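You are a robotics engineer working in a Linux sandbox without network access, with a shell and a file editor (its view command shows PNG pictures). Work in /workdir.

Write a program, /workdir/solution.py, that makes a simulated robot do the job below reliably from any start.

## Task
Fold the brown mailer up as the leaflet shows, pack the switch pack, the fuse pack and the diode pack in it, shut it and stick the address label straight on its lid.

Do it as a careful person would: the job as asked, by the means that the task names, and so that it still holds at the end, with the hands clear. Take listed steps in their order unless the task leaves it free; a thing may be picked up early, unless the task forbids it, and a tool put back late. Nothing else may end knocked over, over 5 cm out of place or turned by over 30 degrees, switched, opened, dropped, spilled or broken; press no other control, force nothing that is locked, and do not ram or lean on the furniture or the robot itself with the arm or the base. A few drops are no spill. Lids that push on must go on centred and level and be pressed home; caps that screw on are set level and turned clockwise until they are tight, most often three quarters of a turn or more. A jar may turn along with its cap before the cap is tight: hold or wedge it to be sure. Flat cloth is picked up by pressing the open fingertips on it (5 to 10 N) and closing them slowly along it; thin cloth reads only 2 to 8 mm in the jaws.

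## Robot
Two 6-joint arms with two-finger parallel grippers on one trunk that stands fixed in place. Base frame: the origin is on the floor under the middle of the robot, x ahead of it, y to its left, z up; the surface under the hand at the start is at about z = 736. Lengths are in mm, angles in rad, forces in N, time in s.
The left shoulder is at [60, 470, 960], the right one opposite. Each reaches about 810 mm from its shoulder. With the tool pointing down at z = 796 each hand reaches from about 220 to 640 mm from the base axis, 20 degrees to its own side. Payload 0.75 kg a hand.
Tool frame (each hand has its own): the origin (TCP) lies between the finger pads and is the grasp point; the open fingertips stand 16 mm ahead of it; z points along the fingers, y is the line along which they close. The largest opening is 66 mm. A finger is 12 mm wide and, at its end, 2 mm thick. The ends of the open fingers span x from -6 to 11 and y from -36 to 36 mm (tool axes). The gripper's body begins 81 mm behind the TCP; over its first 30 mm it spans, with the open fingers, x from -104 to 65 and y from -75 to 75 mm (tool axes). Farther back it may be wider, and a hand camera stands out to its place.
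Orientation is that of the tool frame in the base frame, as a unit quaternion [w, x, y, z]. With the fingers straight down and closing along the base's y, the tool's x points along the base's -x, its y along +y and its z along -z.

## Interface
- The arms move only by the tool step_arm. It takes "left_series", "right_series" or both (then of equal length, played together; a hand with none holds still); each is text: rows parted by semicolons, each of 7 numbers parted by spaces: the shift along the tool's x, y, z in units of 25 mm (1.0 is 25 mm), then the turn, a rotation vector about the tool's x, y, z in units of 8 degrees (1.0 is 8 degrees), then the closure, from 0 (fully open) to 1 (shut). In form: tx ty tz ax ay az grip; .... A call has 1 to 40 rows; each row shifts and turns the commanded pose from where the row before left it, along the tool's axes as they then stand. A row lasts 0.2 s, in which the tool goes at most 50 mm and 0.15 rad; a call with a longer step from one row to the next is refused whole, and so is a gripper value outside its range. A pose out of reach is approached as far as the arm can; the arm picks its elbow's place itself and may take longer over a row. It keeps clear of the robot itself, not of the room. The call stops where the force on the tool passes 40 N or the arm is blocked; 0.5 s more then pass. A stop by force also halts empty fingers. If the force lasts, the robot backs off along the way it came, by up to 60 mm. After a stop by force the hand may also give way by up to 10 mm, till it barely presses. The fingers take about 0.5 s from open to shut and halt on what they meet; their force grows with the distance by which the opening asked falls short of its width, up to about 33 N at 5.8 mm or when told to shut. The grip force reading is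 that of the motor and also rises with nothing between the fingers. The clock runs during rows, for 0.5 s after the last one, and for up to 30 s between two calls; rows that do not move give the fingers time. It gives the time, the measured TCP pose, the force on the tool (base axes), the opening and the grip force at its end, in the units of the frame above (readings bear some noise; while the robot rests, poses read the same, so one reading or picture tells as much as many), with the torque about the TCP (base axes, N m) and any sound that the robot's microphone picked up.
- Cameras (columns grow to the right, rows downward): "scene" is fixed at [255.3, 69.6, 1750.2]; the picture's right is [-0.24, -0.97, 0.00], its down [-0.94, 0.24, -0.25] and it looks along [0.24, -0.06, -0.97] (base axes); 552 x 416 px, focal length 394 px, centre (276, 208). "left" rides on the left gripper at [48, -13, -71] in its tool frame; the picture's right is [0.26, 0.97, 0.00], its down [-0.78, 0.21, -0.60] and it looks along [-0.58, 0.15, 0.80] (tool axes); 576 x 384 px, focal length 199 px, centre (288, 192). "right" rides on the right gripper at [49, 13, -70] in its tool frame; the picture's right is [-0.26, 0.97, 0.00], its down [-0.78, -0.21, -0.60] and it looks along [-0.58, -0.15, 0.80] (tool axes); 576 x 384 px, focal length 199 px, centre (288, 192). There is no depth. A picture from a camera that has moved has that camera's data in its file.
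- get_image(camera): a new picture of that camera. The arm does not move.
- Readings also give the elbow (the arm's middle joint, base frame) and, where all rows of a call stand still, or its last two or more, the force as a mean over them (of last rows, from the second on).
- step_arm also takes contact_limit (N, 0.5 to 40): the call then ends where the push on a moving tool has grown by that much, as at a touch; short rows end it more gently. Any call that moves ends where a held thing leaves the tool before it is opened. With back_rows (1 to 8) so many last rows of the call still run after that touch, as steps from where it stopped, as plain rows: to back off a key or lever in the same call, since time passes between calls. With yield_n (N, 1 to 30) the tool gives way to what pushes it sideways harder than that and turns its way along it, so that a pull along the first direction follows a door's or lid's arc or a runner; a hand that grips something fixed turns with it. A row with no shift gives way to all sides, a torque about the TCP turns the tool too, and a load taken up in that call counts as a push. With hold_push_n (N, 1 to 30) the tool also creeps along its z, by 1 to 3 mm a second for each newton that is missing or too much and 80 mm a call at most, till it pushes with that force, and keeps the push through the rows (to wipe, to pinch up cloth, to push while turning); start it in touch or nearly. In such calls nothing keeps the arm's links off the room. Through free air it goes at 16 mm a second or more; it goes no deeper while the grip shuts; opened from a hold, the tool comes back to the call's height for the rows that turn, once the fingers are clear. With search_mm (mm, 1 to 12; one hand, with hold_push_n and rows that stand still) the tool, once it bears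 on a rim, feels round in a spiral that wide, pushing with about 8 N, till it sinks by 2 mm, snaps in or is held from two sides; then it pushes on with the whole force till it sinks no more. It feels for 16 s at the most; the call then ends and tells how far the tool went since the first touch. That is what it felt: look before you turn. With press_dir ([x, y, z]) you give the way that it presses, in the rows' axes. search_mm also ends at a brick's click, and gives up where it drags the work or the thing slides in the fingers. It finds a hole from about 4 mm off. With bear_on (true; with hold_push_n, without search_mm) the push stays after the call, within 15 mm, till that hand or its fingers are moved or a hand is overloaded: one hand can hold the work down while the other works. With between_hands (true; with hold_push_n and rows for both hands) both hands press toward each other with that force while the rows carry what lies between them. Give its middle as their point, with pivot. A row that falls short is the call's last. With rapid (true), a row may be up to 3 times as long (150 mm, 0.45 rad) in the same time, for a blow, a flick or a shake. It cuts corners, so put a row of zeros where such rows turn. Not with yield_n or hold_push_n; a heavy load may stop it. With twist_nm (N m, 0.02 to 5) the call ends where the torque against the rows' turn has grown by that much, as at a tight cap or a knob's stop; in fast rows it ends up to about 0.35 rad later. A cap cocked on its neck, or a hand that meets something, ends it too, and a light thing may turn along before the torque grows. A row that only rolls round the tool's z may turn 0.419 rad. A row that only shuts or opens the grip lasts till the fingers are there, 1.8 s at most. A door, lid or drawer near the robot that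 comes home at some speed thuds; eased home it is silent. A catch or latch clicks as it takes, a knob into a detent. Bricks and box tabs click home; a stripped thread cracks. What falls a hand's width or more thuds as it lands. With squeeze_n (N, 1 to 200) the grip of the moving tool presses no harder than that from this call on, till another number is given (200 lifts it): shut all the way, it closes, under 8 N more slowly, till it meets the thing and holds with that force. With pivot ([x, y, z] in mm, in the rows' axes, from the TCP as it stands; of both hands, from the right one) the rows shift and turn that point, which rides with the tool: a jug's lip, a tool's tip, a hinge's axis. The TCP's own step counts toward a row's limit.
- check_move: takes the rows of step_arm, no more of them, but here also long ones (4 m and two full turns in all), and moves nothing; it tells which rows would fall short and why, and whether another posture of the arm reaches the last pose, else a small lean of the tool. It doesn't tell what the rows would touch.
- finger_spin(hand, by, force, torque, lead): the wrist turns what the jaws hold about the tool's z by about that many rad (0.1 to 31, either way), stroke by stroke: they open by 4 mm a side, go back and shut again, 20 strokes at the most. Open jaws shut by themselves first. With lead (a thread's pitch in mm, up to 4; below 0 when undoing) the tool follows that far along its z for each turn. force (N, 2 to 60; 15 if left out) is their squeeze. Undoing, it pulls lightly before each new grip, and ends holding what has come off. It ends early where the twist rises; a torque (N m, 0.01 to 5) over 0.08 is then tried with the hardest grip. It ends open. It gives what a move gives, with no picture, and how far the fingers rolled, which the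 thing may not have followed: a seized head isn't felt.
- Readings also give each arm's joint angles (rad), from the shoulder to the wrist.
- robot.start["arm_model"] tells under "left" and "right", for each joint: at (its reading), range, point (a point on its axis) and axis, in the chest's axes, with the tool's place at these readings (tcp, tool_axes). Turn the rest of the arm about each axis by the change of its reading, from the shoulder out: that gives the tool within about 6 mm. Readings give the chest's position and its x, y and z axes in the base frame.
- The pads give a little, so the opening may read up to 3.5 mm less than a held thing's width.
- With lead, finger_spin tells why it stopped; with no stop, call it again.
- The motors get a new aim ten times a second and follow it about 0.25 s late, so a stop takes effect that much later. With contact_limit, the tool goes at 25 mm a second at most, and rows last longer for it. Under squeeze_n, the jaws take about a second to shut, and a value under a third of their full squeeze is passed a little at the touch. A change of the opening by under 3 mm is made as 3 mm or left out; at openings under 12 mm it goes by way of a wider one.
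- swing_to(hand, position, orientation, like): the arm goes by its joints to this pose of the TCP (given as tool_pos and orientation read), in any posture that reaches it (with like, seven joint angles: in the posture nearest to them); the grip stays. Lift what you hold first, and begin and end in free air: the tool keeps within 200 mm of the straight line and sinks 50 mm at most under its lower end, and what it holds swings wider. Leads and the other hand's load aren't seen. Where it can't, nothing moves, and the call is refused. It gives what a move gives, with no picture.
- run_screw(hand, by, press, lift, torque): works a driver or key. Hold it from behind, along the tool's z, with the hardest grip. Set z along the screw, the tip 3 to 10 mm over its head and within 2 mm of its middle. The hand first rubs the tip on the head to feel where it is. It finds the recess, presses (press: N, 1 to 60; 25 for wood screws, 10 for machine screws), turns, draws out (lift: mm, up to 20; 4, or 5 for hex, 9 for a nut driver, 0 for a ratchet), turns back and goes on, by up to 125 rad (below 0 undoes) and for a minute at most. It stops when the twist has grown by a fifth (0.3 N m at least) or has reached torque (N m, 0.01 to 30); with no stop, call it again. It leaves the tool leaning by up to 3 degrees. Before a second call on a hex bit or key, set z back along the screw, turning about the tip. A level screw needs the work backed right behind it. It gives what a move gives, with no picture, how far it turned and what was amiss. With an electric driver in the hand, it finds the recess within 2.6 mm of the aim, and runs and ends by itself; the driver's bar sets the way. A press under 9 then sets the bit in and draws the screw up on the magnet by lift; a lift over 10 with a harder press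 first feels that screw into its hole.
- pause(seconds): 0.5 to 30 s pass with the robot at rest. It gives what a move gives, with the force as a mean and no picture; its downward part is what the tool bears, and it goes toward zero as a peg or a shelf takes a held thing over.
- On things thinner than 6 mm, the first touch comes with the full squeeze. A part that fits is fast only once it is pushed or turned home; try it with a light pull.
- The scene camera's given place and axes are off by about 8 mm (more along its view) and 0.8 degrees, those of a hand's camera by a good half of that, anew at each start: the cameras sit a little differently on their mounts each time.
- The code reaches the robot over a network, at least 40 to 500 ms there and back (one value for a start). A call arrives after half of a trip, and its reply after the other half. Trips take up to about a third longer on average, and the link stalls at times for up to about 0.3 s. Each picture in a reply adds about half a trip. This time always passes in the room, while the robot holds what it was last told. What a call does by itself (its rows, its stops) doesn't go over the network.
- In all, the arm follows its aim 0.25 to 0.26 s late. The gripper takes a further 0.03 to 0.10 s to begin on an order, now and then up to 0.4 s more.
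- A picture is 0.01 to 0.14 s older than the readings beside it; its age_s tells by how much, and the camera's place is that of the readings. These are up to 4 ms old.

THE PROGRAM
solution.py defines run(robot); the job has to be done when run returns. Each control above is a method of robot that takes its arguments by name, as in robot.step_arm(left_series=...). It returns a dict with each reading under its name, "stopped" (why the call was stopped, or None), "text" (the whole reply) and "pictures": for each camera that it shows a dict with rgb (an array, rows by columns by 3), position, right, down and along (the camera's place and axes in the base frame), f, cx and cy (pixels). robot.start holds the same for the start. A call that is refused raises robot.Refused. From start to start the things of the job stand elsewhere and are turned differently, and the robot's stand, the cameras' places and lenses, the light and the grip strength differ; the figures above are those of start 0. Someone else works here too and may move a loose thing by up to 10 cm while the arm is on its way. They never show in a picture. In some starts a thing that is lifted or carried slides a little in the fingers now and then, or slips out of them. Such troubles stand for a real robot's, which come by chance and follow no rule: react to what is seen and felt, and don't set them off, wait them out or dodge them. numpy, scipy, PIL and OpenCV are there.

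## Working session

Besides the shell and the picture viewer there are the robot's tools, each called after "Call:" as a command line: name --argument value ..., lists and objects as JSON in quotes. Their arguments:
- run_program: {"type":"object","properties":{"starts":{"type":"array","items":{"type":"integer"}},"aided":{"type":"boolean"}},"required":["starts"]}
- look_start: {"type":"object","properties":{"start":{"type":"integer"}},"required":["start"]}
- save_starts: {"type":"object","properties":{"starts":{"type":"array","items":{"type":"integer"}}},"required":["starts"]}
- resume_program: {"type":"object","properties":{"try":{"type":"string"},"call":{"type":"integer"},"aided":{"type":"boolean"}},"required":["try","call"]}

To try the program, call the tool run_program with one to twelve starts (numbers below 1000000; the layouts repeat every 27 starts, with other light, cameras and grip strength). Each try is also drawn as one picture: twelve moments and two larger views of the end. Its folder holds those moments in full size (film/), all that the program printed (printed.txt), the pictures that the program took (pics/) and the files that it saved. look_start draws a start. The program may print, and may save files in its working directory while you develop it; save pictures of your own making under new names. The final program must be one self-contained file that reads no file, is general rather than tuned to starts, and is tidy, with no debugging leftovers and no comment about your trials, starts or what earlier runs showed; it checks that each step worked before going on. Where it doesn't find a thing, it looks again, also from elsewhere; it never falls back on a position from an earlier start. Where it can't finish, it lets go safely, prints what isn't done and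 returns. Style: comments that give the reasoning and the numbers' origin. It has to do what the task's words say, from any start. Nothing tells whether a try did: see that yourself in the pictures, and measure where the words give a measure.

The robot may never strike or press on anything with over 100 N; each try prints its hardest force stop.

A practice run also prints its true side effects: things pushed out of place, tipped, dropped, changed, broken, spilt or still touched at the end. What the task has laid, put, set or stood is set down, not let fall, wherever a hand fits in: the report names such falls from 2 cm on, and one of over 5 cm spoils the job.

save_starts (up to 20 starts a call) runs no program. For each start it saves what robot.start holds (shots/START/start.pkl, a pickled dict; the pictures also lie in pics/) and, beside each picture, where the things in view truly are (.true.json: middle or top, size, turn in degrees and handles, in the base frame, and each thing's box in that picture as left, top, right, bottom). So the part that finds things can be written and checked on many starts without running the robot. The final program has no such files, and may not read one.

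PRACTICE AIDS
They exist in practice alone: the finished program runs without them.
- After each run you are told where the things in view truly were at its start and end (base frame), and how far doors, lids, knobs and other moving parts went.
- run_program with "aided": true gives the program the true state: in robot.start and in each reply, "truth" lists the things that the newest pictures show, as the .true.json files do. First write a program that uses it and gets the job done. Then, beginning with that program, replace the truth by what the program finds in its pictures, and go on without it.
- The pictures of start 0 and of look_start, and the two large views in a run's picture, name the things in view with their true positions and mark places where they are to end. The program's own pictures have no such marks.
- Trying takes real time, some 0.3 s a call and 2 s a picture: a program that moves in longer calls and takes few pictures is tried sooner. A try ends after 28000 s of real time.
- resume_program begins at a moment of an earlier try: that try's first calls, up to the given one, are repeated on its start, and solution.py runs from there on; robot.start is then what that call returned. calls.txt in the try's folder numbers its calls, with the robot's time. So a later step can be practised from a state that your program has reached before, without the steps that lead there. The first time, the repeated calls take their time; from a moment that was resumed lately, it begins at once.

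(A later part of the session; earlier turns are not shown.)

View /workdir/v/s.png

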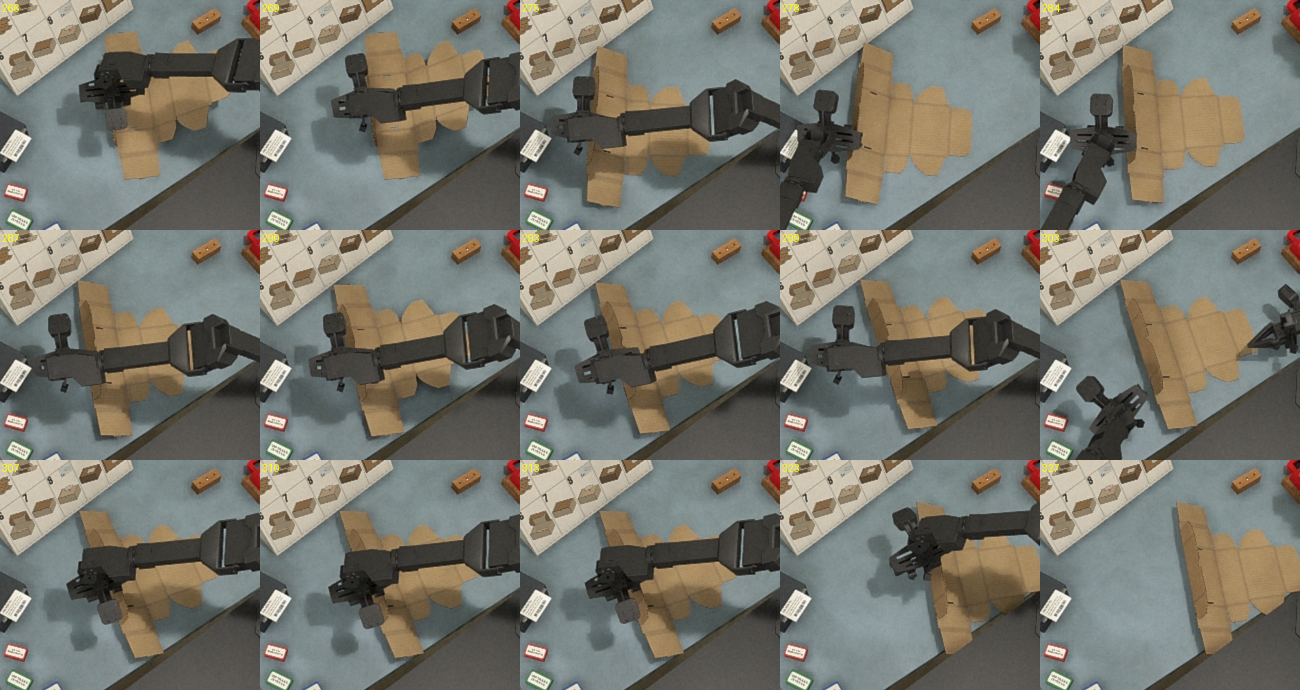

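```bash
cd /workdir && python3 - <<'E'
import glob,re,numpy as np
F=[]
for f in sorted(glob.glob('runs/14[35]_*/log.txt')+glob.glob('runs/155_*/log.txt')):
    if re.search('155_start188|145_start155',f): continue
    L=open(f).read().split('\n')
    for i,l in enumerate(L):
        m=re.match(r'(\d+) \d+s look (\d) fit(-?\d+).*\|(.*)',l)
        if m:
            nxt=next((x for x in L[i:] if 'FOLD' in x or 'DELIVER' in x),'')
            F.append((int(m[3]),f.split('/')[1],m[1],m[2],m[4],' '.join(nxt.split()[4:7]),L[i-1].split()[2]))
v=np.array([f[0] for f in F]); print(len(v),np.percentile(v,[0.2,1,3,10,50]))
for f in sorted(F)[:22]: print(*f)
E
cat > dev/replay.py <<'E'
"""offline bench fed with the pictures of a run: b=bench(state); feed(b,run,n) sets the arms for the look at picture n"""
import sys,os,gzip,pickle,json,glob; sys.path.insert(0,'/workdir'); from lib import *; import lib
from PIL import Image
def bench(f):
    st=pickle.load(gzip.open(f'/workdir/runs/{f}.gz')); b=Job.__new__(Job); b.rig=Rig.__new__(Rig); b.rig.left,b.rig.right=b.rig.arms=[Arm.__new__(Arm) for _ in range(2)]
    for a,d in zip(b.rig.arms,st['arms']): a.__dict__.update(d)
    b.rig.__dict__.update(st['rig']); b.mailer=Mailer(st['pose'],st['angles']); b.room=Room.__new__(Room); b.room.__dict__.update(st['room']); b.__dict__.update(st['rest']); return b
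def feed(b,run,n):
    P={}
    for k in range(n,n+3):
        g=glob.glob(f'/workdir/runs/{run}/pics/{k:03d}_*.png')
        if not g: break
        c=g[0][:-4].split('_')[-1]
        if c in P: break
        P[c]=dict(json.load(open(g[0][:-4]+'.json')),rgb=np.array(Image.open(g[0]).convert('RGB')))
    b.rig.robot=type('R',(),{'get_image':staticmethod(lambda camera:{'pictures':P})})
    arms=[a for a in b.rig.arms if a.name in P]
    for a in arms:
        t=camera_pose(P[a.name])@inverse(a.nominal_mount); a.reply=dict(a.reply,**{a.name+'_tool_pos':t[:3,3],a.name+'_orientation':np.roll(Rotation.from_matrix(t[:3,:3]).as_quat(),1)})
    return arms
def show(m): return f'({m.pose[0,3]:.0f},{m.pose[1,3]:.0f})/{yaw_of(m.pose):.0f} '+' '.join(f"{''.join(w[0] for w in k.split())}{v:.0f}" for k,v in m.angles.items() if abs(v)>4)
E
cat runs/157_start195/pics/269_scene.json | head -c 400; ls runs/158_start195 | tr '\n' ' '
```

```text
3284 [-755.51 -105.57    8.49  107.    273.  ]
-1167 145_start135 412 2  tip-33 back wall t look
-964 145_start135 374 1  tip-33 d9/-5 back wall t look
-886 145_start135 408 2  tip-31 d8/-4 back wall t look
-805 145_start135 363 1  tip-33 d9/-6 back wall t look
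-787 145_start135 385 1  tip-33 d8/-5 back wall t tow
-778 145_start135 360 1  tip-33 d8/-6 back wall t tow
-764 145_start135 371 1  tip-33 d9/-5 back wall t tow
-749 145_start135 388 1  tip-33 d5/-5 back wall t look
-703 145_start135 397 1  tip-33 d4/-5 back wall t look
-653 145_start135 307 1  tip-32 back wall t look
-647 145_start135 353 1  tip-33 back wall t look
-645 145_start135 343 1  tip-33 back wall t look
-645 145_start135 404 1  tip-33 d15/-0 back wall t tow
-631 145_start135 394 1  tip-33 d9/-4 back wall t tow
-613 145_start135 350 1  tip-33 back wall t tow
-612 145_start135 327 1  tip-33 back wall t tow
-587 145_start135 321 1  tip-33 d17/-1 back wall t look
-579 145_start135 315 1  tip-33 back wall t tow
-567 145_start135 304 1  tip-32 d7/-4 back wall t tow
-565 145_start135 330 1  tip-33 back wall t look
-560 145_start135 298 1  tip-32 back wall t look
-517 145_start135 295 1  tip-32 back wall t tow
{"position": [-19.4, 150.3, 2056.7], "right": [-0.5939, -0.8045, 0.0], "down": [-0.7456, 0.5504, -0.3758], "along": [0.3023, -0.2232, -0.9267], "f": 548.8, "cx": 276.0, "cy": 208.0, "age_s": 0.04}calls.txt film film.png log.pkl log.txt pics printed.txt solution.py state_173.gz state_193.gz state_196.gz state_207.gz state_220.gz state_53.gz state_65.gz 
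```

```bash
cd /workdir && cat > dev/fits.py <<'E'
import glob,re,numpy as np,collections,sys
F=[]
for f in sorted(sum((glob.glob(f'/workdir/runs/{r}_*/log.txt') for r in sys.argv[1:]),[])):
    if re.search('155_start188|145_start155',f): continue
    L=open(f).read().split('\n')
    for i,l in enumerate(L):
        m=re.match(r'(\d+) \d+s look (\d) fit(-?\d+).*\|(.*)',l)
        if m:
            nxt=next((x for x in L[i:] if 'FOLD' in x or 'DELIVER' in x),'')
            F.append((int(m[3]),f.split('/')[3],m[1],m[2],m[4],' '.join(nxt.split()[4:7]),L[i-1].split()[2]))
G=collections.defaultdict(list)
for f in sorted(F):
    if f[0]<-10: G[f[1],f[5]].append(f)
for k,g in G.items(): print(len(g),*g[0])
E
python3 dev/fits.py 143 145 155; grep -h "FOLD.*tip blank" runs/1{43,45,55}_*/log.txt | grep -o "B[0-9]*" | tr '\n' ' '; cd dev; python3 tr4.py 145_start135 285 296 | cut -c1-150
```

```text
26 -1167 145_start135 412 2  tip-33 back wall t look
1 -199 155_start171 493 1  tip-19 B+16 d21/8 roll R side SAVED
1 -166 145_start160 544 1   crease L wall SAVED
1 -144 155_start182 647 1   crease L wall SAVED
1 -138 155_start185 503 1   crease L wall SAVED
1 -127 155_start165 435 1   crease L wall SAVED
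1 -124 155_start165 481 1   roll L side SAVED
2 -123 143_start119 500 2  B+54 lid+26 tuck+28 R back ear look
1 -102 155_start187 561 1   crease L wall SAVED
1 -100 143_start124 431 1   crease L wall SAVED
1 -92 143_start122 476 1   crease L wall SAVED
1 -91 145_start159 497 1   roll L side SAVED
1 -84 155_start187 618 1   roll L side SAVED
1 -83 143_start117 484 1   crease L wall SAVED
1 -80 145_start135 600 1   crease L wall SAVED
1 -73 155_start172 405 1   crease L wall SAVED
1 -71 143_start118 415 1   crease L wall SAVED
1 -70 145_start150 547 1   crease L wall SAVED
1 -62 145_start156 457 1   roll L side SAVED
1 -62 155_start167 437 1   crease L wall SAVED
1 -61 145_start137 408 1   crease L wall SAVED
1 -60 143_start114 430 1  B+15 roll R side SAVED
1 -60 155_start171 752 1   diode pack t look
1 -59 155_start175 431 1   crease L wall SAVED
1 -57 143_start109 400 1   crease L wall SAVED
1 -53 143_start126 432 1   crease L wall SAVED
1 -53 145_start154 448 1   R back ear SAVED
1 -52 155_start184 580 1   diode pack pick577l SAVED
1 -51 145_start152 417 1   crease L wall SAVED
1 -49 143_start114 528 1   roll L side SAVED
1 -49 145_start143 264 1   R back ear SAVED
1 -48 143_start113 433 1   crease L wall SAVED
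1 -45 143_start122 527 1   roll L side SAVED
1 -45 155_start172 451 1   roll L side SAVED
1 -42 143_start113 546 1   diode pack pick543l SAVED
1 -40 155_start173 428 1   roll L side SAVED
1 -37 145_start135 722 1   diode pack pick707l SAVED
1 -35 145_start142 413 1   crease L wall SAVED
1 -33 143_start109 444 1   roll L side SAVED
1 -32 143_start124 475 1   roll L side SAVED
1 -32 145_start159 451 1   crease L wall SAVED
1 -31 155_start178 449 1   roll L side SAVED
1 -26 143_start117 535 1   roll L side SAVED
1 -26 143_start117 683 1   R wing t SAVED
1 -21 155_start167 276 1   R back ear SAVED
1 -20 145_start137 457 1   roll L side SAVED
1 -19 143_start124 284 1   R back ear SAVED
1 -16 143_start111 418 1   roll L side SAVED
1 -15 155_start184 242 2   back wall t look
1 -13 143_start113 480 1   roll L side SAVED
1 -13 155_start173 381 1   crease L wall SAVED
1 -12 143_start111 372 1   crease L wall SAVED
1 -12 143_start118 648 1   L wing @641 SAVED
1 -12 145_start150 593 1   roll L side SAVED
1 -12 155_start182 697 1   roll L side SAVED
B38 B34 B38 B37 B38 B38 B36 B38 B36 B38 B38 B38 B36 B37 B38 B38 B38 B36 B38 B38 B38 B38 B36 B38 B38 B38 B37 B37 B38 B37 B36 B38 B38 B34 B38 B38 287 M-12,-2,30/-4/33 l 61,-66,86 e-2,0,0 f3,-1,2 w32
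290 M-8,-7,30/-1/33 l 65,-65,86 e1,1,-1 f16,-3,1 w32
291 M-11,4,30/3/33 l 55,-59,42 e0,0,-1 f15,-4,4 w32
292 M-11,10,30/6/33 l 54,-40,44 e1,0,0 f9,-4,4 w0
293 M-4,14,30/5/33 l 64,-53,89 e0,1,2 f-17,8,-4 w32
296 M-1,-4,30/2/33 l 62,-65,88 e-1,1,2 f-18,10,-4 w32
```

```bash
cd /workdir && ls && wc -l src/*.py && cat src/65_handling.py
```

```text
all.sh
build.py
dev
go.sh
j.sh
k.sh
l.sh
lg.sh
lib.py
mock
mock_old
pics
runs
shots
solution.py
src
src_ctx6
start0
tru.py
v
w.sh
    24 src/00_head.py
    99 src/10_geometry.py
   181 src/20_mailer.py
    98 src/30_kinematics.py
   244 src/35_arms.py
   180 src/40_vision.py
   123 src/45_shape.py
   196 src/50_room.py
   373 src/55_strokes.py
   223 src/58_planning.py
   242 src/60_bench.py
   202 src/65_handling.py
   172 src/70_folding.py
   160 src/75_packing.py
   252 src/80_fetching.py
   154 src/90_job.py
  2923 total
# ---------------------------------------------------------------------------
# Handling the mailer
# ---------------------------------------------------------------------------

# Card grips the table about as hard as it is pressed on it, and a fingertip grips card a little better.
DRAGGING_FORCE = 13.0
NEAR = 14  # sliding is too rough to bring the mailer any nearer to a station


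class Handler(Bench):
    def keys(self, part):
        """A part's keys in the room, for the mailer as it is known now."""
        pose = self.mailer.pose if part.anchor is None else part.anchor
        return [key._replace(tool=pose @ key.tool, push=rotate(pose, key.push))
                for key in part.stroke.single(part.way, self.shape)]

    def path(self, part, keys):
        path = Path(part.arm)
        for key in keys:
            path.line(key.tool, key.speed, fingertip(part.stroke.ways.finger[part.way], key.gap), key.gap, key.push)
            path.wait(key.wait)
        return path

    def approach(self, parts):
        """Bring the hands to their first keys.  Tells whether the mailer is still where it was."""
        firsts = {part.arm: self.keys(part)[0] for part in parts}
        self.deploy({arm: (arm.solve(key.tool), key.gap) for arm, key in firsts.items()})
        before = self.mailer.pose
        self.look(*firsts)
        return Stations.apart(before, self.mailer.pose) < 12

    def engage(self, task, later=(), together=0):
        """Make ready for a task.  Gives the arms' parts."""
        for later in itertools.tee(later):
            parts = self.arrange(task, later, together)
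            if self.approach(parts):
                return parts
        raise Setback('the mailer keeps moving')

    def arrange(self, task, later=(), together=0):
        """Slide the mailer, if need be, to where the task and later ones can be done."""
        room, arms = self.room, self.rig.arms
        goal, shunned, room.nudging = None, [], False
        for attempt in range(20):
            here = self.mailer.pose
            cost, parts = cast_task(room, arms, task, here)
            later, soon, tasks = itertools.tee(later, 3)
            if goal is None and cost < 7 and all(cast_task(room, arms, other, here)[0] < 7
                                                 for other in itertools.islice(soon, together)):
                return parts
            stations = Stations(room, arms, self.mailer, shunned)
            arrived = goal is not None and Stations.apart(here, stations.poses[goal]) < NEAR
            if parts and (arrived or len(shunned) > 1 or attempt > 15):
                return parts
            if goal is None or arrived or stations.effort[goal] == np.inf:
                goal = stations.best_for(itertools.chain([task], tasks), self.random, 0 if parts else NEAR + 4)
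            if parts and (goal is None or Stations.apart(here, stations.poses[goal]) < NEAR):
                return parts
            if goal is None and room.nudging:
                raise Setback('there is no place on the table where the arms can do this')
            if goal is None:
                room.nudging = True
            elif not self.slide(stations.track(goal)):
                goal, shunned = None, shunned + [stations.track(goal)[:3][-1]]
        raise Setback('the mailer does not get to where it can be worked on')

    def reach_in(self, *parts):
        """The first two keys of a stroke are free of the card, so the aim can be corrected there."""
        for k, within in enumerate((4.0, 2.0)):
            self.rig.move(*[self.path(part, [self.keys(part)[k]]).wait() for part in parts])
            self.rig.settle(*[part.arm for part in parts], within=within)

    def take_hold(self, *parts):
        """Go as far as the third key.  The arms are stiff: if a push is to have the force meant,
        it has to be reckoned from the height at which the tip truly came to rest."""
        self.reach_in(*parts)
        self.rig.move(*[self.path(part, [self.keys(part)[2]]) for part in parts])
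        pushing = [part.arm for part in parts if part.arm.push.any()]
        for arm in pushing:
            arm.trim[:3] = 0
        self.rig.move(*[Path(arm).by(Z * (apply(arm.tool(), TIP) - apply(arm.tool(arm.q), TIP))) for arm in pushing])

    def lift_off(self, *arms, gap=None):
        """Take the load off where the hands are, open them if a gap is given, and draw them back."""
        self.rig.move(*[Path(arm).through([arm.joints()], push=NO_PUSH).wait(gap=gap).wait(0.6 if gap else 0)
                        .by(8 * Z, 40).line(shift(25 * Z) @ arm.tool() @ shift(-20 * Z)) for arm in arms])

    def let_go(self, arm):
        """Note that a hand has opened from its load."""
        arm.load, self.rig.squeeze = None, FULL_SQUEEZE

    def slide(self, track):
        """Slide the mailer along the track as far as one hold allows.  Tells whether there was a hold."""
        carry, parts, track = self.hold_for(track)
        if parts and self.approach(parts):
            carry(parts, np.concatenate([[self.mailer.pose], track[1:]]))
            self.look(*[part.arm for part in parts])
        return bool(parts)

    def hold_for(self, track):
        """The hold with which the mailer gets farthest: how it is used, its parts and its stretch of the track."""
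        arms, shape = self.rig.arms, self.shape
        holds = [(self.tow, Task([stroke]), [arm], track) for stroke in handles(shape) for arm in arms[::-1]]
        spots, spread, middle = drag_spots(shape)
        if len(spots):
            both = Task([pressing(shape, spots, push=-DRAGGING_FORCE * Z)] * 2, no_nearer_than(spread))
            # One fingertip can shift the mailer but not turn it.
            one = Task([pressing(shape, [middle], push=-DRAGGING_FORCE * Z)])
            straight = np.r_[True, np.cumprod(abs(wrap(yaw_of(track[1:]) - yaw_of(track[1]))) < 5) > 0]
            holds += [(self.drag, both, arms, track)]
            holds += [(self.drag, one, [arm], pose_of(track[0, :3, :3], track[straight, :3, 3])) for arm in arms]
        holds = [hold for hold in holds if not any(arm.load for arm in hold[2])]
        costs = [[holding_costs(self.room, *part, poses) for part in zip(users, task.strokes)]
                 for _, task, users, poses in holds]
        for limit, least in ((5, min(len(track), 4)), (20, 2)):
            counts = range(len(track), least - 1, -1)
            for count, ((carry, task, users, poses), cost) in itertools.product(counts, zip(holds, costs)):
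                if count <= len(poses) and Stations.apart(poses[0], poses[count - 1]) > 12:
                    cost, parts = pair_up(users, task, [c[count - 1] for c in cost], poses[:count][::-3])
                    if cost < limit:
                        return carry, parts, poses[:count]
        return None, None, track

    def drag(self, parts, track):
        """Drag the blank by the friction of fingertips, looking after every few steps whether it still follows."""
        self.take_hold(*parts)
        holds = {arm: inverse(track[0]) @ arm.tool(arm.q) for arm, *_ in parts}
        poses = Stations.in_steps(track, 10)
        for first in range(0, len(poses) - 1, 6):
            leg, paths = poses[first:first + 7], [Path(arm) for arm in holds]
            for path, hold in zip(paths, holds.values()):
                for q, ahead in zip(path.arm.solve(leg[1:] @ hold), unit(np.diff(apply(leg @ hold, TIP), axis=0))):
                    path.through([q], push=DRAGGING_FORCE * (0.5 * ahead - Z))
            self.rig.move(*paths)
            self.mailer = self.mailer.at(leg[-1])
            self.look(*holds)
            if max(norm(apply(self.mailer.pose @ hold, TIP) - apply(arm.tool(), TIP))
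                   for arm, hold in holds.items()) > 14:
                break
        self.lift_off(*holds)

    def tow(self, parts, track):
        """Take the mailer along by a flap.
        That is lifted a little, so that the arm's sag does not press it on the table."""
        (part,), rig = parts, self.rig
        arm, keys = part.arm, self.keys(part)
        self.reach_in(part)
        tools = Stations.in_steps(track, 14) @ inverse(track[0]) @ keys[2].tool
        rig.move(self.path(part, keys[2:3]).by(4 * Z, 20).through(arm.solve(shift(4 * Z) @ tools)).by(-4 * Z, 20))
        self.mailer = self.mailer.at(track[-1])
        rig.move(self.path(part, self.keys(part)[3:]))

    def get_clear(self):
        """From wherever a setback has left the hands: let go of the card and park."""
        for attempt in range(4):
            try:
                for arm in self.rig.arms:
                    tip = apply(arm.tool(), TIP)
                    if attempt or self.mailer.distance(tip) < arm.gap / 2 + 25 or tip[2] < self.rig.table_z + 40:
                        # Fingers that lie on the table have no room to open.
                        may_open = not arm.load and tip[2] >= self.rig.table_z + 20
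                        self.lift_off(arm, gap=max(arm.gap, 20) if may_open else None)
                return self.park()
            except Setback as trouble:
                print(f'While getting clear: {trouble}.')
        raise GiveUp('the hands cannot get clear')

    def recover(self, outcome):
        """Get clear and look afresh, first from above and then from close by."""
        self.get_clear()
        if self.look() < 0:
            # The box looks much the same from behind, but no mishap turns it that far.
            _, found = search(self.rig.view(), self.mailer, 250, yaw_of(self.mailer.pose) + np.arange(-88, 89, 4))
            self.look(guesses=[self.mailer, found])
        self.inspect(outcome, thorough=True)

    def perform(self, parts, lift=0):
        """Make the first part's stroke while the other hand, if it has a part, holds the mailer."""
        worker, *holders = parts
        self.take_hold(*holders)
        holds = [self.keys(holder)[2] for holder in holders]
        for hold in holds:
            self.mailer = self.mailer.bent(hold.shape.angles)
            self.look(worker.arm)
        if lift:
            self.rig.move(*[Path(holder.arm).wait(push=NO_PUSH).by(lift * Z, 40) for holder in holders])
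        try:
            self.take_hold(worker)
        finally:
            if lift:  # let go while it is tipped, the mailer would fall on its back
                self.rig.move(*[Path(holder.arm).by(-lift * Z, 30).wait(0.4, push=hold.push)
                                for holder, hold in zip(holders, holds)])
        keys = self.keys(worker)
        found = worker.arm.tool(worker.arm.q) @ inverse(keys[2].tool)
        *keys, last = (key._replace(tool=found @ key.tool) for key in keys[3:])
        # A fingertip may stick in a crease.  If the stroke ends by pressing, it holds the mailer down for the holder.
        stays = keys[-1].push.any()
        self.rig.move(self.path(worker, keys if stays else [*keys, last]))
        for holder in holders:
            self.lift_off(holder.arm, gap=holder.stroke.keys[0].gap)
        if stays:
            self.rig.move(self.path(worker, [last]))
```

```bash
cd /workdir && cat src/60_bench.py && cat dev/replay.py
```

```text
# ---------------------------------------------------------------------------
# The bench: knowing where things are, and getting about among them
# ---------------------------------------------------------------------------

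# How large the errors in Arm.set_errors are expected to be, from the robot's description.
ERROR_SIZES = np.repeat([0.03, 0.03, 0.008, 4.0, 0.005, 3.0], 3)
# An arm's joint readings, its camera's pose in the blank's frame, and the weights of that pose's errors.
Sighting = namedtuple('Sighting', 'arm reading camera weight')


class Bench:
    def __init__(self, robot):
        self.rig = Rig(robot)
        self.random = np.random.default_rng(0)
        self.mailer = self.room = None
        self.things = {}  # the poses of the label and the packs, as long as they lie about
        self.wanted = None  # the one of them that is being fetched
        self.cleared = False  # whether the packs have been moved out of the blank's way
        self.delivered = set()
        self.centred = False  # whether the packs have been seen to leave room for the lid's wings
        self.label = None  # the label's pose in the mailer's frame, once it lies on the lid
        self.latched = set()  # the sides whose tabs have clicked home

    @property
    def shape(self):
        """The mailer in its own frame.  Slight bends spring back, so what seems to lie almost flat does lie flat."""
        angles = self.mailer.angles
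        return Mailer(angles={raised: angles[raised] for name in NAMES if abs(angles[name]) > 9
                              for raised in carried_by(name)})

    # Getting about

    def clearance(self, arm, joints, gap, other_balls):
        """By posture, the arm's gaps to the mailer, the table, the other things, the other arm and the trunk."""
        balls = arm.balls(joints, gap)
        return np.stack([(self.mailer.distance(balls[..., :3]) - balls[..., 3]).min(-1),
                         (balls[..., 2] - balls[..., 3]).min(-1) - self.rig.table_z, self.room.clearance(balls),
                         balls_apart(balls, other_balls), 3 * trunk_gap(arm.shoulder, arm.tool(joints))], -1)

    def route(self, arm, goal, gap, other_balls, wanted=30.0):
        """A path to the goal that keeps clear of everything, or None.  The fingers move in the middle of it.
        Detours lift the arm at the shoulder near either end and, failing that, stray at random."""
        lift = -np.eye(6)[1]
        detours = [[]] + [[arm.q + a * lift, goal + b * lift] for a, b in
                          sorted(itertools.product((0.0, 0.12, 0.3, 0.55), repeat=2), key=sum)[1:]]
        stray = self.random.normal(size=(120, 3, 6)) * [0.2, 0.1, 0.25, 0.2, 0.2, 0.2]
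        detours += [[arm.q + a + 0.15 * lift, (arm.q + goal) / 2 + b + 0.5 * lift, goal + c + 0.15 * lift]
                    for a, b, c in stray]
        best = (np.inf, None)
        for detour in detours:
            stops = [arm.q, *(np.clip(q, JOINT_LOW, JOINT_HIGH) for q in detour), goal]
            joints = np.concatenate([[arm.q]] + [joint_line(a, b) for a, b in zip(stops, stops[1:])])
            gaps = np.interp(np.linspace(0, 1, len(joints)), (0.2, 0.6), (arm.gap, gap))
            fine, fine_gaps = np.split(ndimage.zoom(np.c_[joints, gaps], (3, 1), order=1, mode='nearest'), [6], 1)
            clear = self.clearance(arm, fine, fine_gaps[:, 0], other_balls)
            # Near its ends the route cannot be much clearer than they are.
            way = np.r_[0, np.cumsum(norm(np.diff(arm.tool(fine)[:, :3, 3], axis=0)))][:, None]
            needed = np.minimum(wanted, np.minimum(clear[0] + 0.15 * way, clear[-1] + 0.15 * (way[-1] - way)))
            lack = (needed - clear).max()
            if lack < best[0] and np.all(clear > (clear[[0, -1]] - 2).min(0, initial=8)):
                best = (lack, Path(arm, [Row(q, g, NO_PUSH) for q, g in zip(joints[1:], gaps[1:])]))
                if lack < 3:
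                    break
        return best[1]

    def travel(self, goals, wanted=30.0):
        """Bring one or both arms to their goals, each given as (joints, opening)."""
        goals = {arm: (q, arm.gap if arm.load else gap) for arm, (q, gap) in goals.items()}
        for order in itertools.permutations(goals):
            standing = {arm: arm.balls(arm.q, arm.gap) for arm in self.rig.arms}
            paths = []
            for arm in order:
                standing[arm] = arm.balls(*goals[arm])
                if balls_apart(*standing.values()) < 0:
                    break
                path = self.route(arm, *goals[arm], standing[self.rig.other(arm)], wanted)
                if not path:
                    break
                arm.trim = np.zeros(6)  # it belonged to the old posture
                paths.append(path.wait())
            else:
                steps = np.arange(max(len(path.rows) for path in paths))
                swept = [path.arm.balls(np.array([row.q for row in path.rows]).take(steps, 0, mode='clip'), OPEN)
                         for path in paths]
                for together in [paths] if balls_apart(swept[0], swept[-1]).min() > 25 else zip(paths):
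                    self.rig.move(*together)
                for path in paths:
                    if len(path.rows) > 4:
                        path.arm.learn()
                return
        raise Setback('there is no clear way for the arms')

    def deploy(self, goals):
        """The same, but an arm without a goal is parked."""
        self.travel({arm: goals.get(arm, arm.parked) for arm in self.rig.arms})

    def park(self, *arms):
        self.travel({arm: arm.parked for arm in arms or self.rig.arms})

    def viewpoints(self, arm, target, distances, clear=40.0, elevations=(40, 88)):
        """Random postures in which the hand's camera has the target in the part
        of its picture that the fingers leave free."""
        count = 1500
        axes = leaning(*self.random.uniform([0, elevations[0], 0], [360, elevations[1], 360], (count, 3)).T)
        aim = turn(X, self.random.uniform(-25, -5, count)) @ turn(Y, self.random.uniform(-15, 15, count))
        camera = shift(target) @ axes @ shift(np.outer(self.random.uniform(*distances, count), -Z)) @ aim
        joints = arm.solve(camera @ inverse(arm.mount))
        joints = joints[(joint_margin(joints) > 0.1) & (abs(joints[:, 3]) < 1.6)]
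        other = self.rig.other(arm)
        return joints[self.clearance(arm, joints, OPEN, other.balls(other.q, other.gap)).min(-1) > clear]

    # Finding things

    def survey(self, view):
        """Find the packs, the label and the obstacles in a scene picture taken with the arms parked."""
        self.things = {name: spot_loose(view, name, self.rig.table_z)[1] for name in LOOKS}
        self.room = Room(view, self.mailer, self.things)

    def calibrate(self):
        """The flat blank is a target of known shape.  Pictures of it from many postures
        give each arm's errors, the table's height and the scene camera's true pose."""
        rig = self.rig
        scene = rig.view()
        score, self.mailer = search(scene, Mailer(shift([450, -130, rig.table_z])), 300, range(0, 360, 4))
        if score < 0.6:
            raise Setback('the blank is not in sight')
        self.survey(scene)
        sightings = self.sight_blank(rig.left) + self.sight_blank(rig.right)
        scene = rig.view()
        _, now = search(scene, self.mailer, 130, yaw_of(self.mailer.pose) + np.arange(-40, 41, 4))
        if norm(now.corners('lid') - self.mailer.corners('lid')).max() > 20:
            raise Setback('the blank has been moved')
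        self.mailer = Mailer(self.fit_arms(sightings))
        rig.table_z = self.mailer.pose[2, 3]
        self.locate_camera(scene, 40)
        rig.scene_pose = scene.pose = self.mailer.pose @ scene.pose
        self.survey(scene)

    def fit_arms(self, sightings):
        """Set the arms' errors so that the sightings agree, but for a few that may be false.
        Gives the blank's pose."""
        def misfit(x):
            for arm, errors in zip(self.rig.arms, x[4:].reshape(2, -1)):
                arm.set_errors(errors * ERROR_SIZES)
                arm.q = arm.joints()
            found = np.array([arm.tool(reading + arm.zero) @ arm.mount for arm, reading, _, _ in sightings])
            off = twist_of(inverse(lying(*x[:4]) @ [s.camera for s in sightings]) @ found)
            return np.r_[np.einsum('nij,nj->ni', [s.weight for s in sightings], off).ravel(), x[4:]]

        first = np.r_[self.mailer.pose[:3, 3], yaw_of(self.mailer.pose), np.zeros(2 * len(ERROR_SIZES))]
        for _ in range(5):
            best = optimize.least_squares(misfit, first, loss='soft_l1', f_scale=2.0).x
            errors = norm(misfit(best)[:6 * len(sightings)].reshape(-1, 6))
            if errors.max() < 8:
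                return lying(*best[:4])
            del sightings[errors.argmax()]
        misfit(first)
        raise Setback('the pictures of the blank do not agree')

    def locate_camera(self, view, spread):
        """Give the view its pose in the flat blank's frame."""
        _, seen = search(view, self.mailer, spread, yaw_of(self.mailer.pose) + np.arange(-10, 11, 2))
        view.pose = inverse(seen.pose) @ view.pose
        return fit_camera(view, Mailer())

    def sight_blank(self, arm, count=11):
        """Sightings from postures that lie far apart."""
        postures = np.concatenate([self.viewpoints(arm, apply(self.mailer.pose, [x, y, 0]), (170, 330), 70, (30, 88))
                                   for x, y in ((0, 0), (0, 140), (-80, 40), (80, 40))])
        chosen = [arm.q]
        for _ in range(count):
            apart = norm((postures[:, None] - chosen) * [3, 3, 3, 1.2, 1.5, 0.6]).min(1)
            chosen.append(postures[apart.argmax()])
        sightings, chosen = [], chosen[1:]
        while chosen:
            self.travel({arm: (chosen.pop(np.argmin(norm(np.array(chosen) - arm.q))), OPEN)}, wanted=60)
            view = self.rig.view(arm)
            information, fitting = self.locate_camera(view, 70)
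            if fitting > 70:
                # The encoders' steps alone leave 1.5 mrad and 0.4 mm.
                doubt = np.linalg.inv(information) + np.diag(np.repeat([0.0015, 0.4], 3) ** 2)
                weight = np.linalg.cholesky(np.linalg.inv(doubt)).T
                sightings.append(Sighting(arm, arm.joints() - arm.zero, view.pose, weight))
        self.park(arm)
        if len(sightings) < 6:
            raise Setback(f'the {arm.name} camera saw too little of the blank')
        return sightings

    def look(self, *arms, guesses=(), **hinges):
        """Bring the mailer and the loose packs up to date from the scene camera and these
        arms' cameras.  Gives how well the pictures bear the mailer's shape out."""
        for arm in self.rig.arms:
            arm.foot = arm.usual_foot
        views = [self.rig.view(arm) for arm in (None, *arms)]
        self.mailer, fit = read_mailer(views, guesses or [self.mailer], **hinges)
        # What is left of an arm's errors in this posture shows in how far its camera had to give.
        for arm, view in zip(arms, views[1:]):
            arm.foot = view.pose @ inverse(arm.tool() @ arm.mount) @ arm.foot
        for name in PACKS.keys() & self.things.keys():
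            score, pose = spot(views[0], name, ON_TABLE, self.things[name][:3, 3], 140, range(0, 180, 10), 3)
            if score > SURE:
                self.things[name] = pose
        self.room.put_packs(self.things, self.wanted)
        return fit

    def aim_at(self, arm, names):
        """Bring a hand's camera to a place nearby that shows these panels well.  Tells whether there is one."""
        cut = np.isin(NAMES, sum(map(carried_by, names), []))[EDGE_PANEL] & (EDGE_HINGE < 0)
        rim = apply(self.mailer.frames[EDGE_PANEL], EDGE_POINT - EDGE_NORMAL)[cut]
        postures = self.viewpoints(arm, rim.mean(0), (190, 340), 60, (35, 70))
        if arm.load or not len(postures):
            return False
        eyes = (arm.tool(postures) @ arm.mount)[:, :3, 3]
        hidden = np.array([(self.mailer.cast(eye, rim)[1] < -3).mean() for eye in eyes])
        costs = norm(postures - arm.q) + 4 * hidden + norm(eyes - rim.mean(0)) / 200
        self.travel({arm: (postures[costs.argmin()], OPEN)})
        return True

    def held_square(self):
        """The hinges that are held by sides that have clicked and are seen to be rolled in."""
        return {name: 90 for side in self.latched if self.mailer.slope(f'{side} inner wall') > 235
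                for name in held_by(side)}

    def inspect(self, outcome, thorough=False):
        """See how far these hinges have got toward the outcome.
        A thorough look takes none of the others for granted."""
        self.latched |= {side for side in SIDES if self.rig.clicks and f'{side} inner wall' in outcome}
        self.rig.clicks, square = 0, self.held_square()
        mailer = self.mailer = self.mailer.bent(square)
        guesses = [mailer.bent({name: share * angle + (1 - share) * mailer.angles[name]
                                for name, angle in outcome.items()})
                   for share in ((1, 0, 0.5) if outcome else [0])]
        free = [name for name in NAMES if name not in square and not name.endswith('inner wall')]
        worked, others = ([name for name in free if (name in outcome) == wanted] for wanted in (True, False))
        self.mailer, shown = guesses[thorough and bool(outcome)], list(outcome) or NAMES
        middle = self.mailer.corners(shown[0]).mean(0)
        arms = sorted(self.rig.arms, key=lambda arm: -norm(arm.tool()[:3, 3] - middle))
        arms = [arm for arm in arms if self.aim_at(arm, shown)]
        fit = self.look(*arms, guesses=guesses, worked=worked, others=others if thorough else creased(mailer, others),
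                        doubt=ANY_ANGLE if thorough else 20)
        self.mailer = self.mailer.bent(self.held_square())
        return fit
"""offline bench fed with the pictures of a run: b=bench(state); feed(b,run,n) sets the arms for the look at picture n"""
import sys,os,gzip,pickle,json,glob; sys.path.insert(0,'/workdir'); from lib import *; import lib
from PIL import Image
def bench(f):
    st=pickle.load(gzip.open(f'/workdir/runs/{f}.gz')); b=Job.__new__(Job); b.rig=Rig.__new__(Rig); b.rig.left,b.rig.right=b.rig.arms=[Arm.__new__(Arm) for _ in range(2)]
    for a,d in zip(b.rig.arms,st['arms']): a.__dict__.update(d)
    b.rig.__dict__.update(st['rig']); b.mailer=Mailer(st['pose'],st['angles']); b.room=Room.__new__(Room); b.room.__dict__.update(st['room']); b.__dict__.update(st['rest']); return b
def feed(b,run,n):
    P={}
    for k in range(n,n+3):
        g=glob.glob(f'/workdir/runs/{run}/pics/{k:03d}_*.png')
        if not g: break
        c=g[0][:-4].split('_')[-1]
        if c in P: break
        P[c]=dict(json.load(open(g[0][:-4]+'.json')),rgb=np.array(Image.open(g[0]).convert('RGB')))
    b.rig.robot=type('R',(),{'get_image':staticmethod(lambda camera:{'pictures':P})})
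    arms=[a for a in b.rig.arms if a.name in P]
    for a in arms:
        t=camera_pose(P[a.name])@inverse(a.nominal_mount); a.reply=dict(a.reply,**{a.name+'_tool_pos':t[:3,3],a.name+'_orientation':np.roll(Rotation.from_matrix(t[:3,:3]).as_quat(),1)})
    return arms
def show(m): return f'({m.pose[0,3]:.0f},{m.pose[1,3]:.0f})/{yaw_of(m.pose):.0f} '+' '.join(f"{''.join(w[0] for w in k.split())}{v:.0f}" for k,v in m.angles.items() if abs(v)>4)
```

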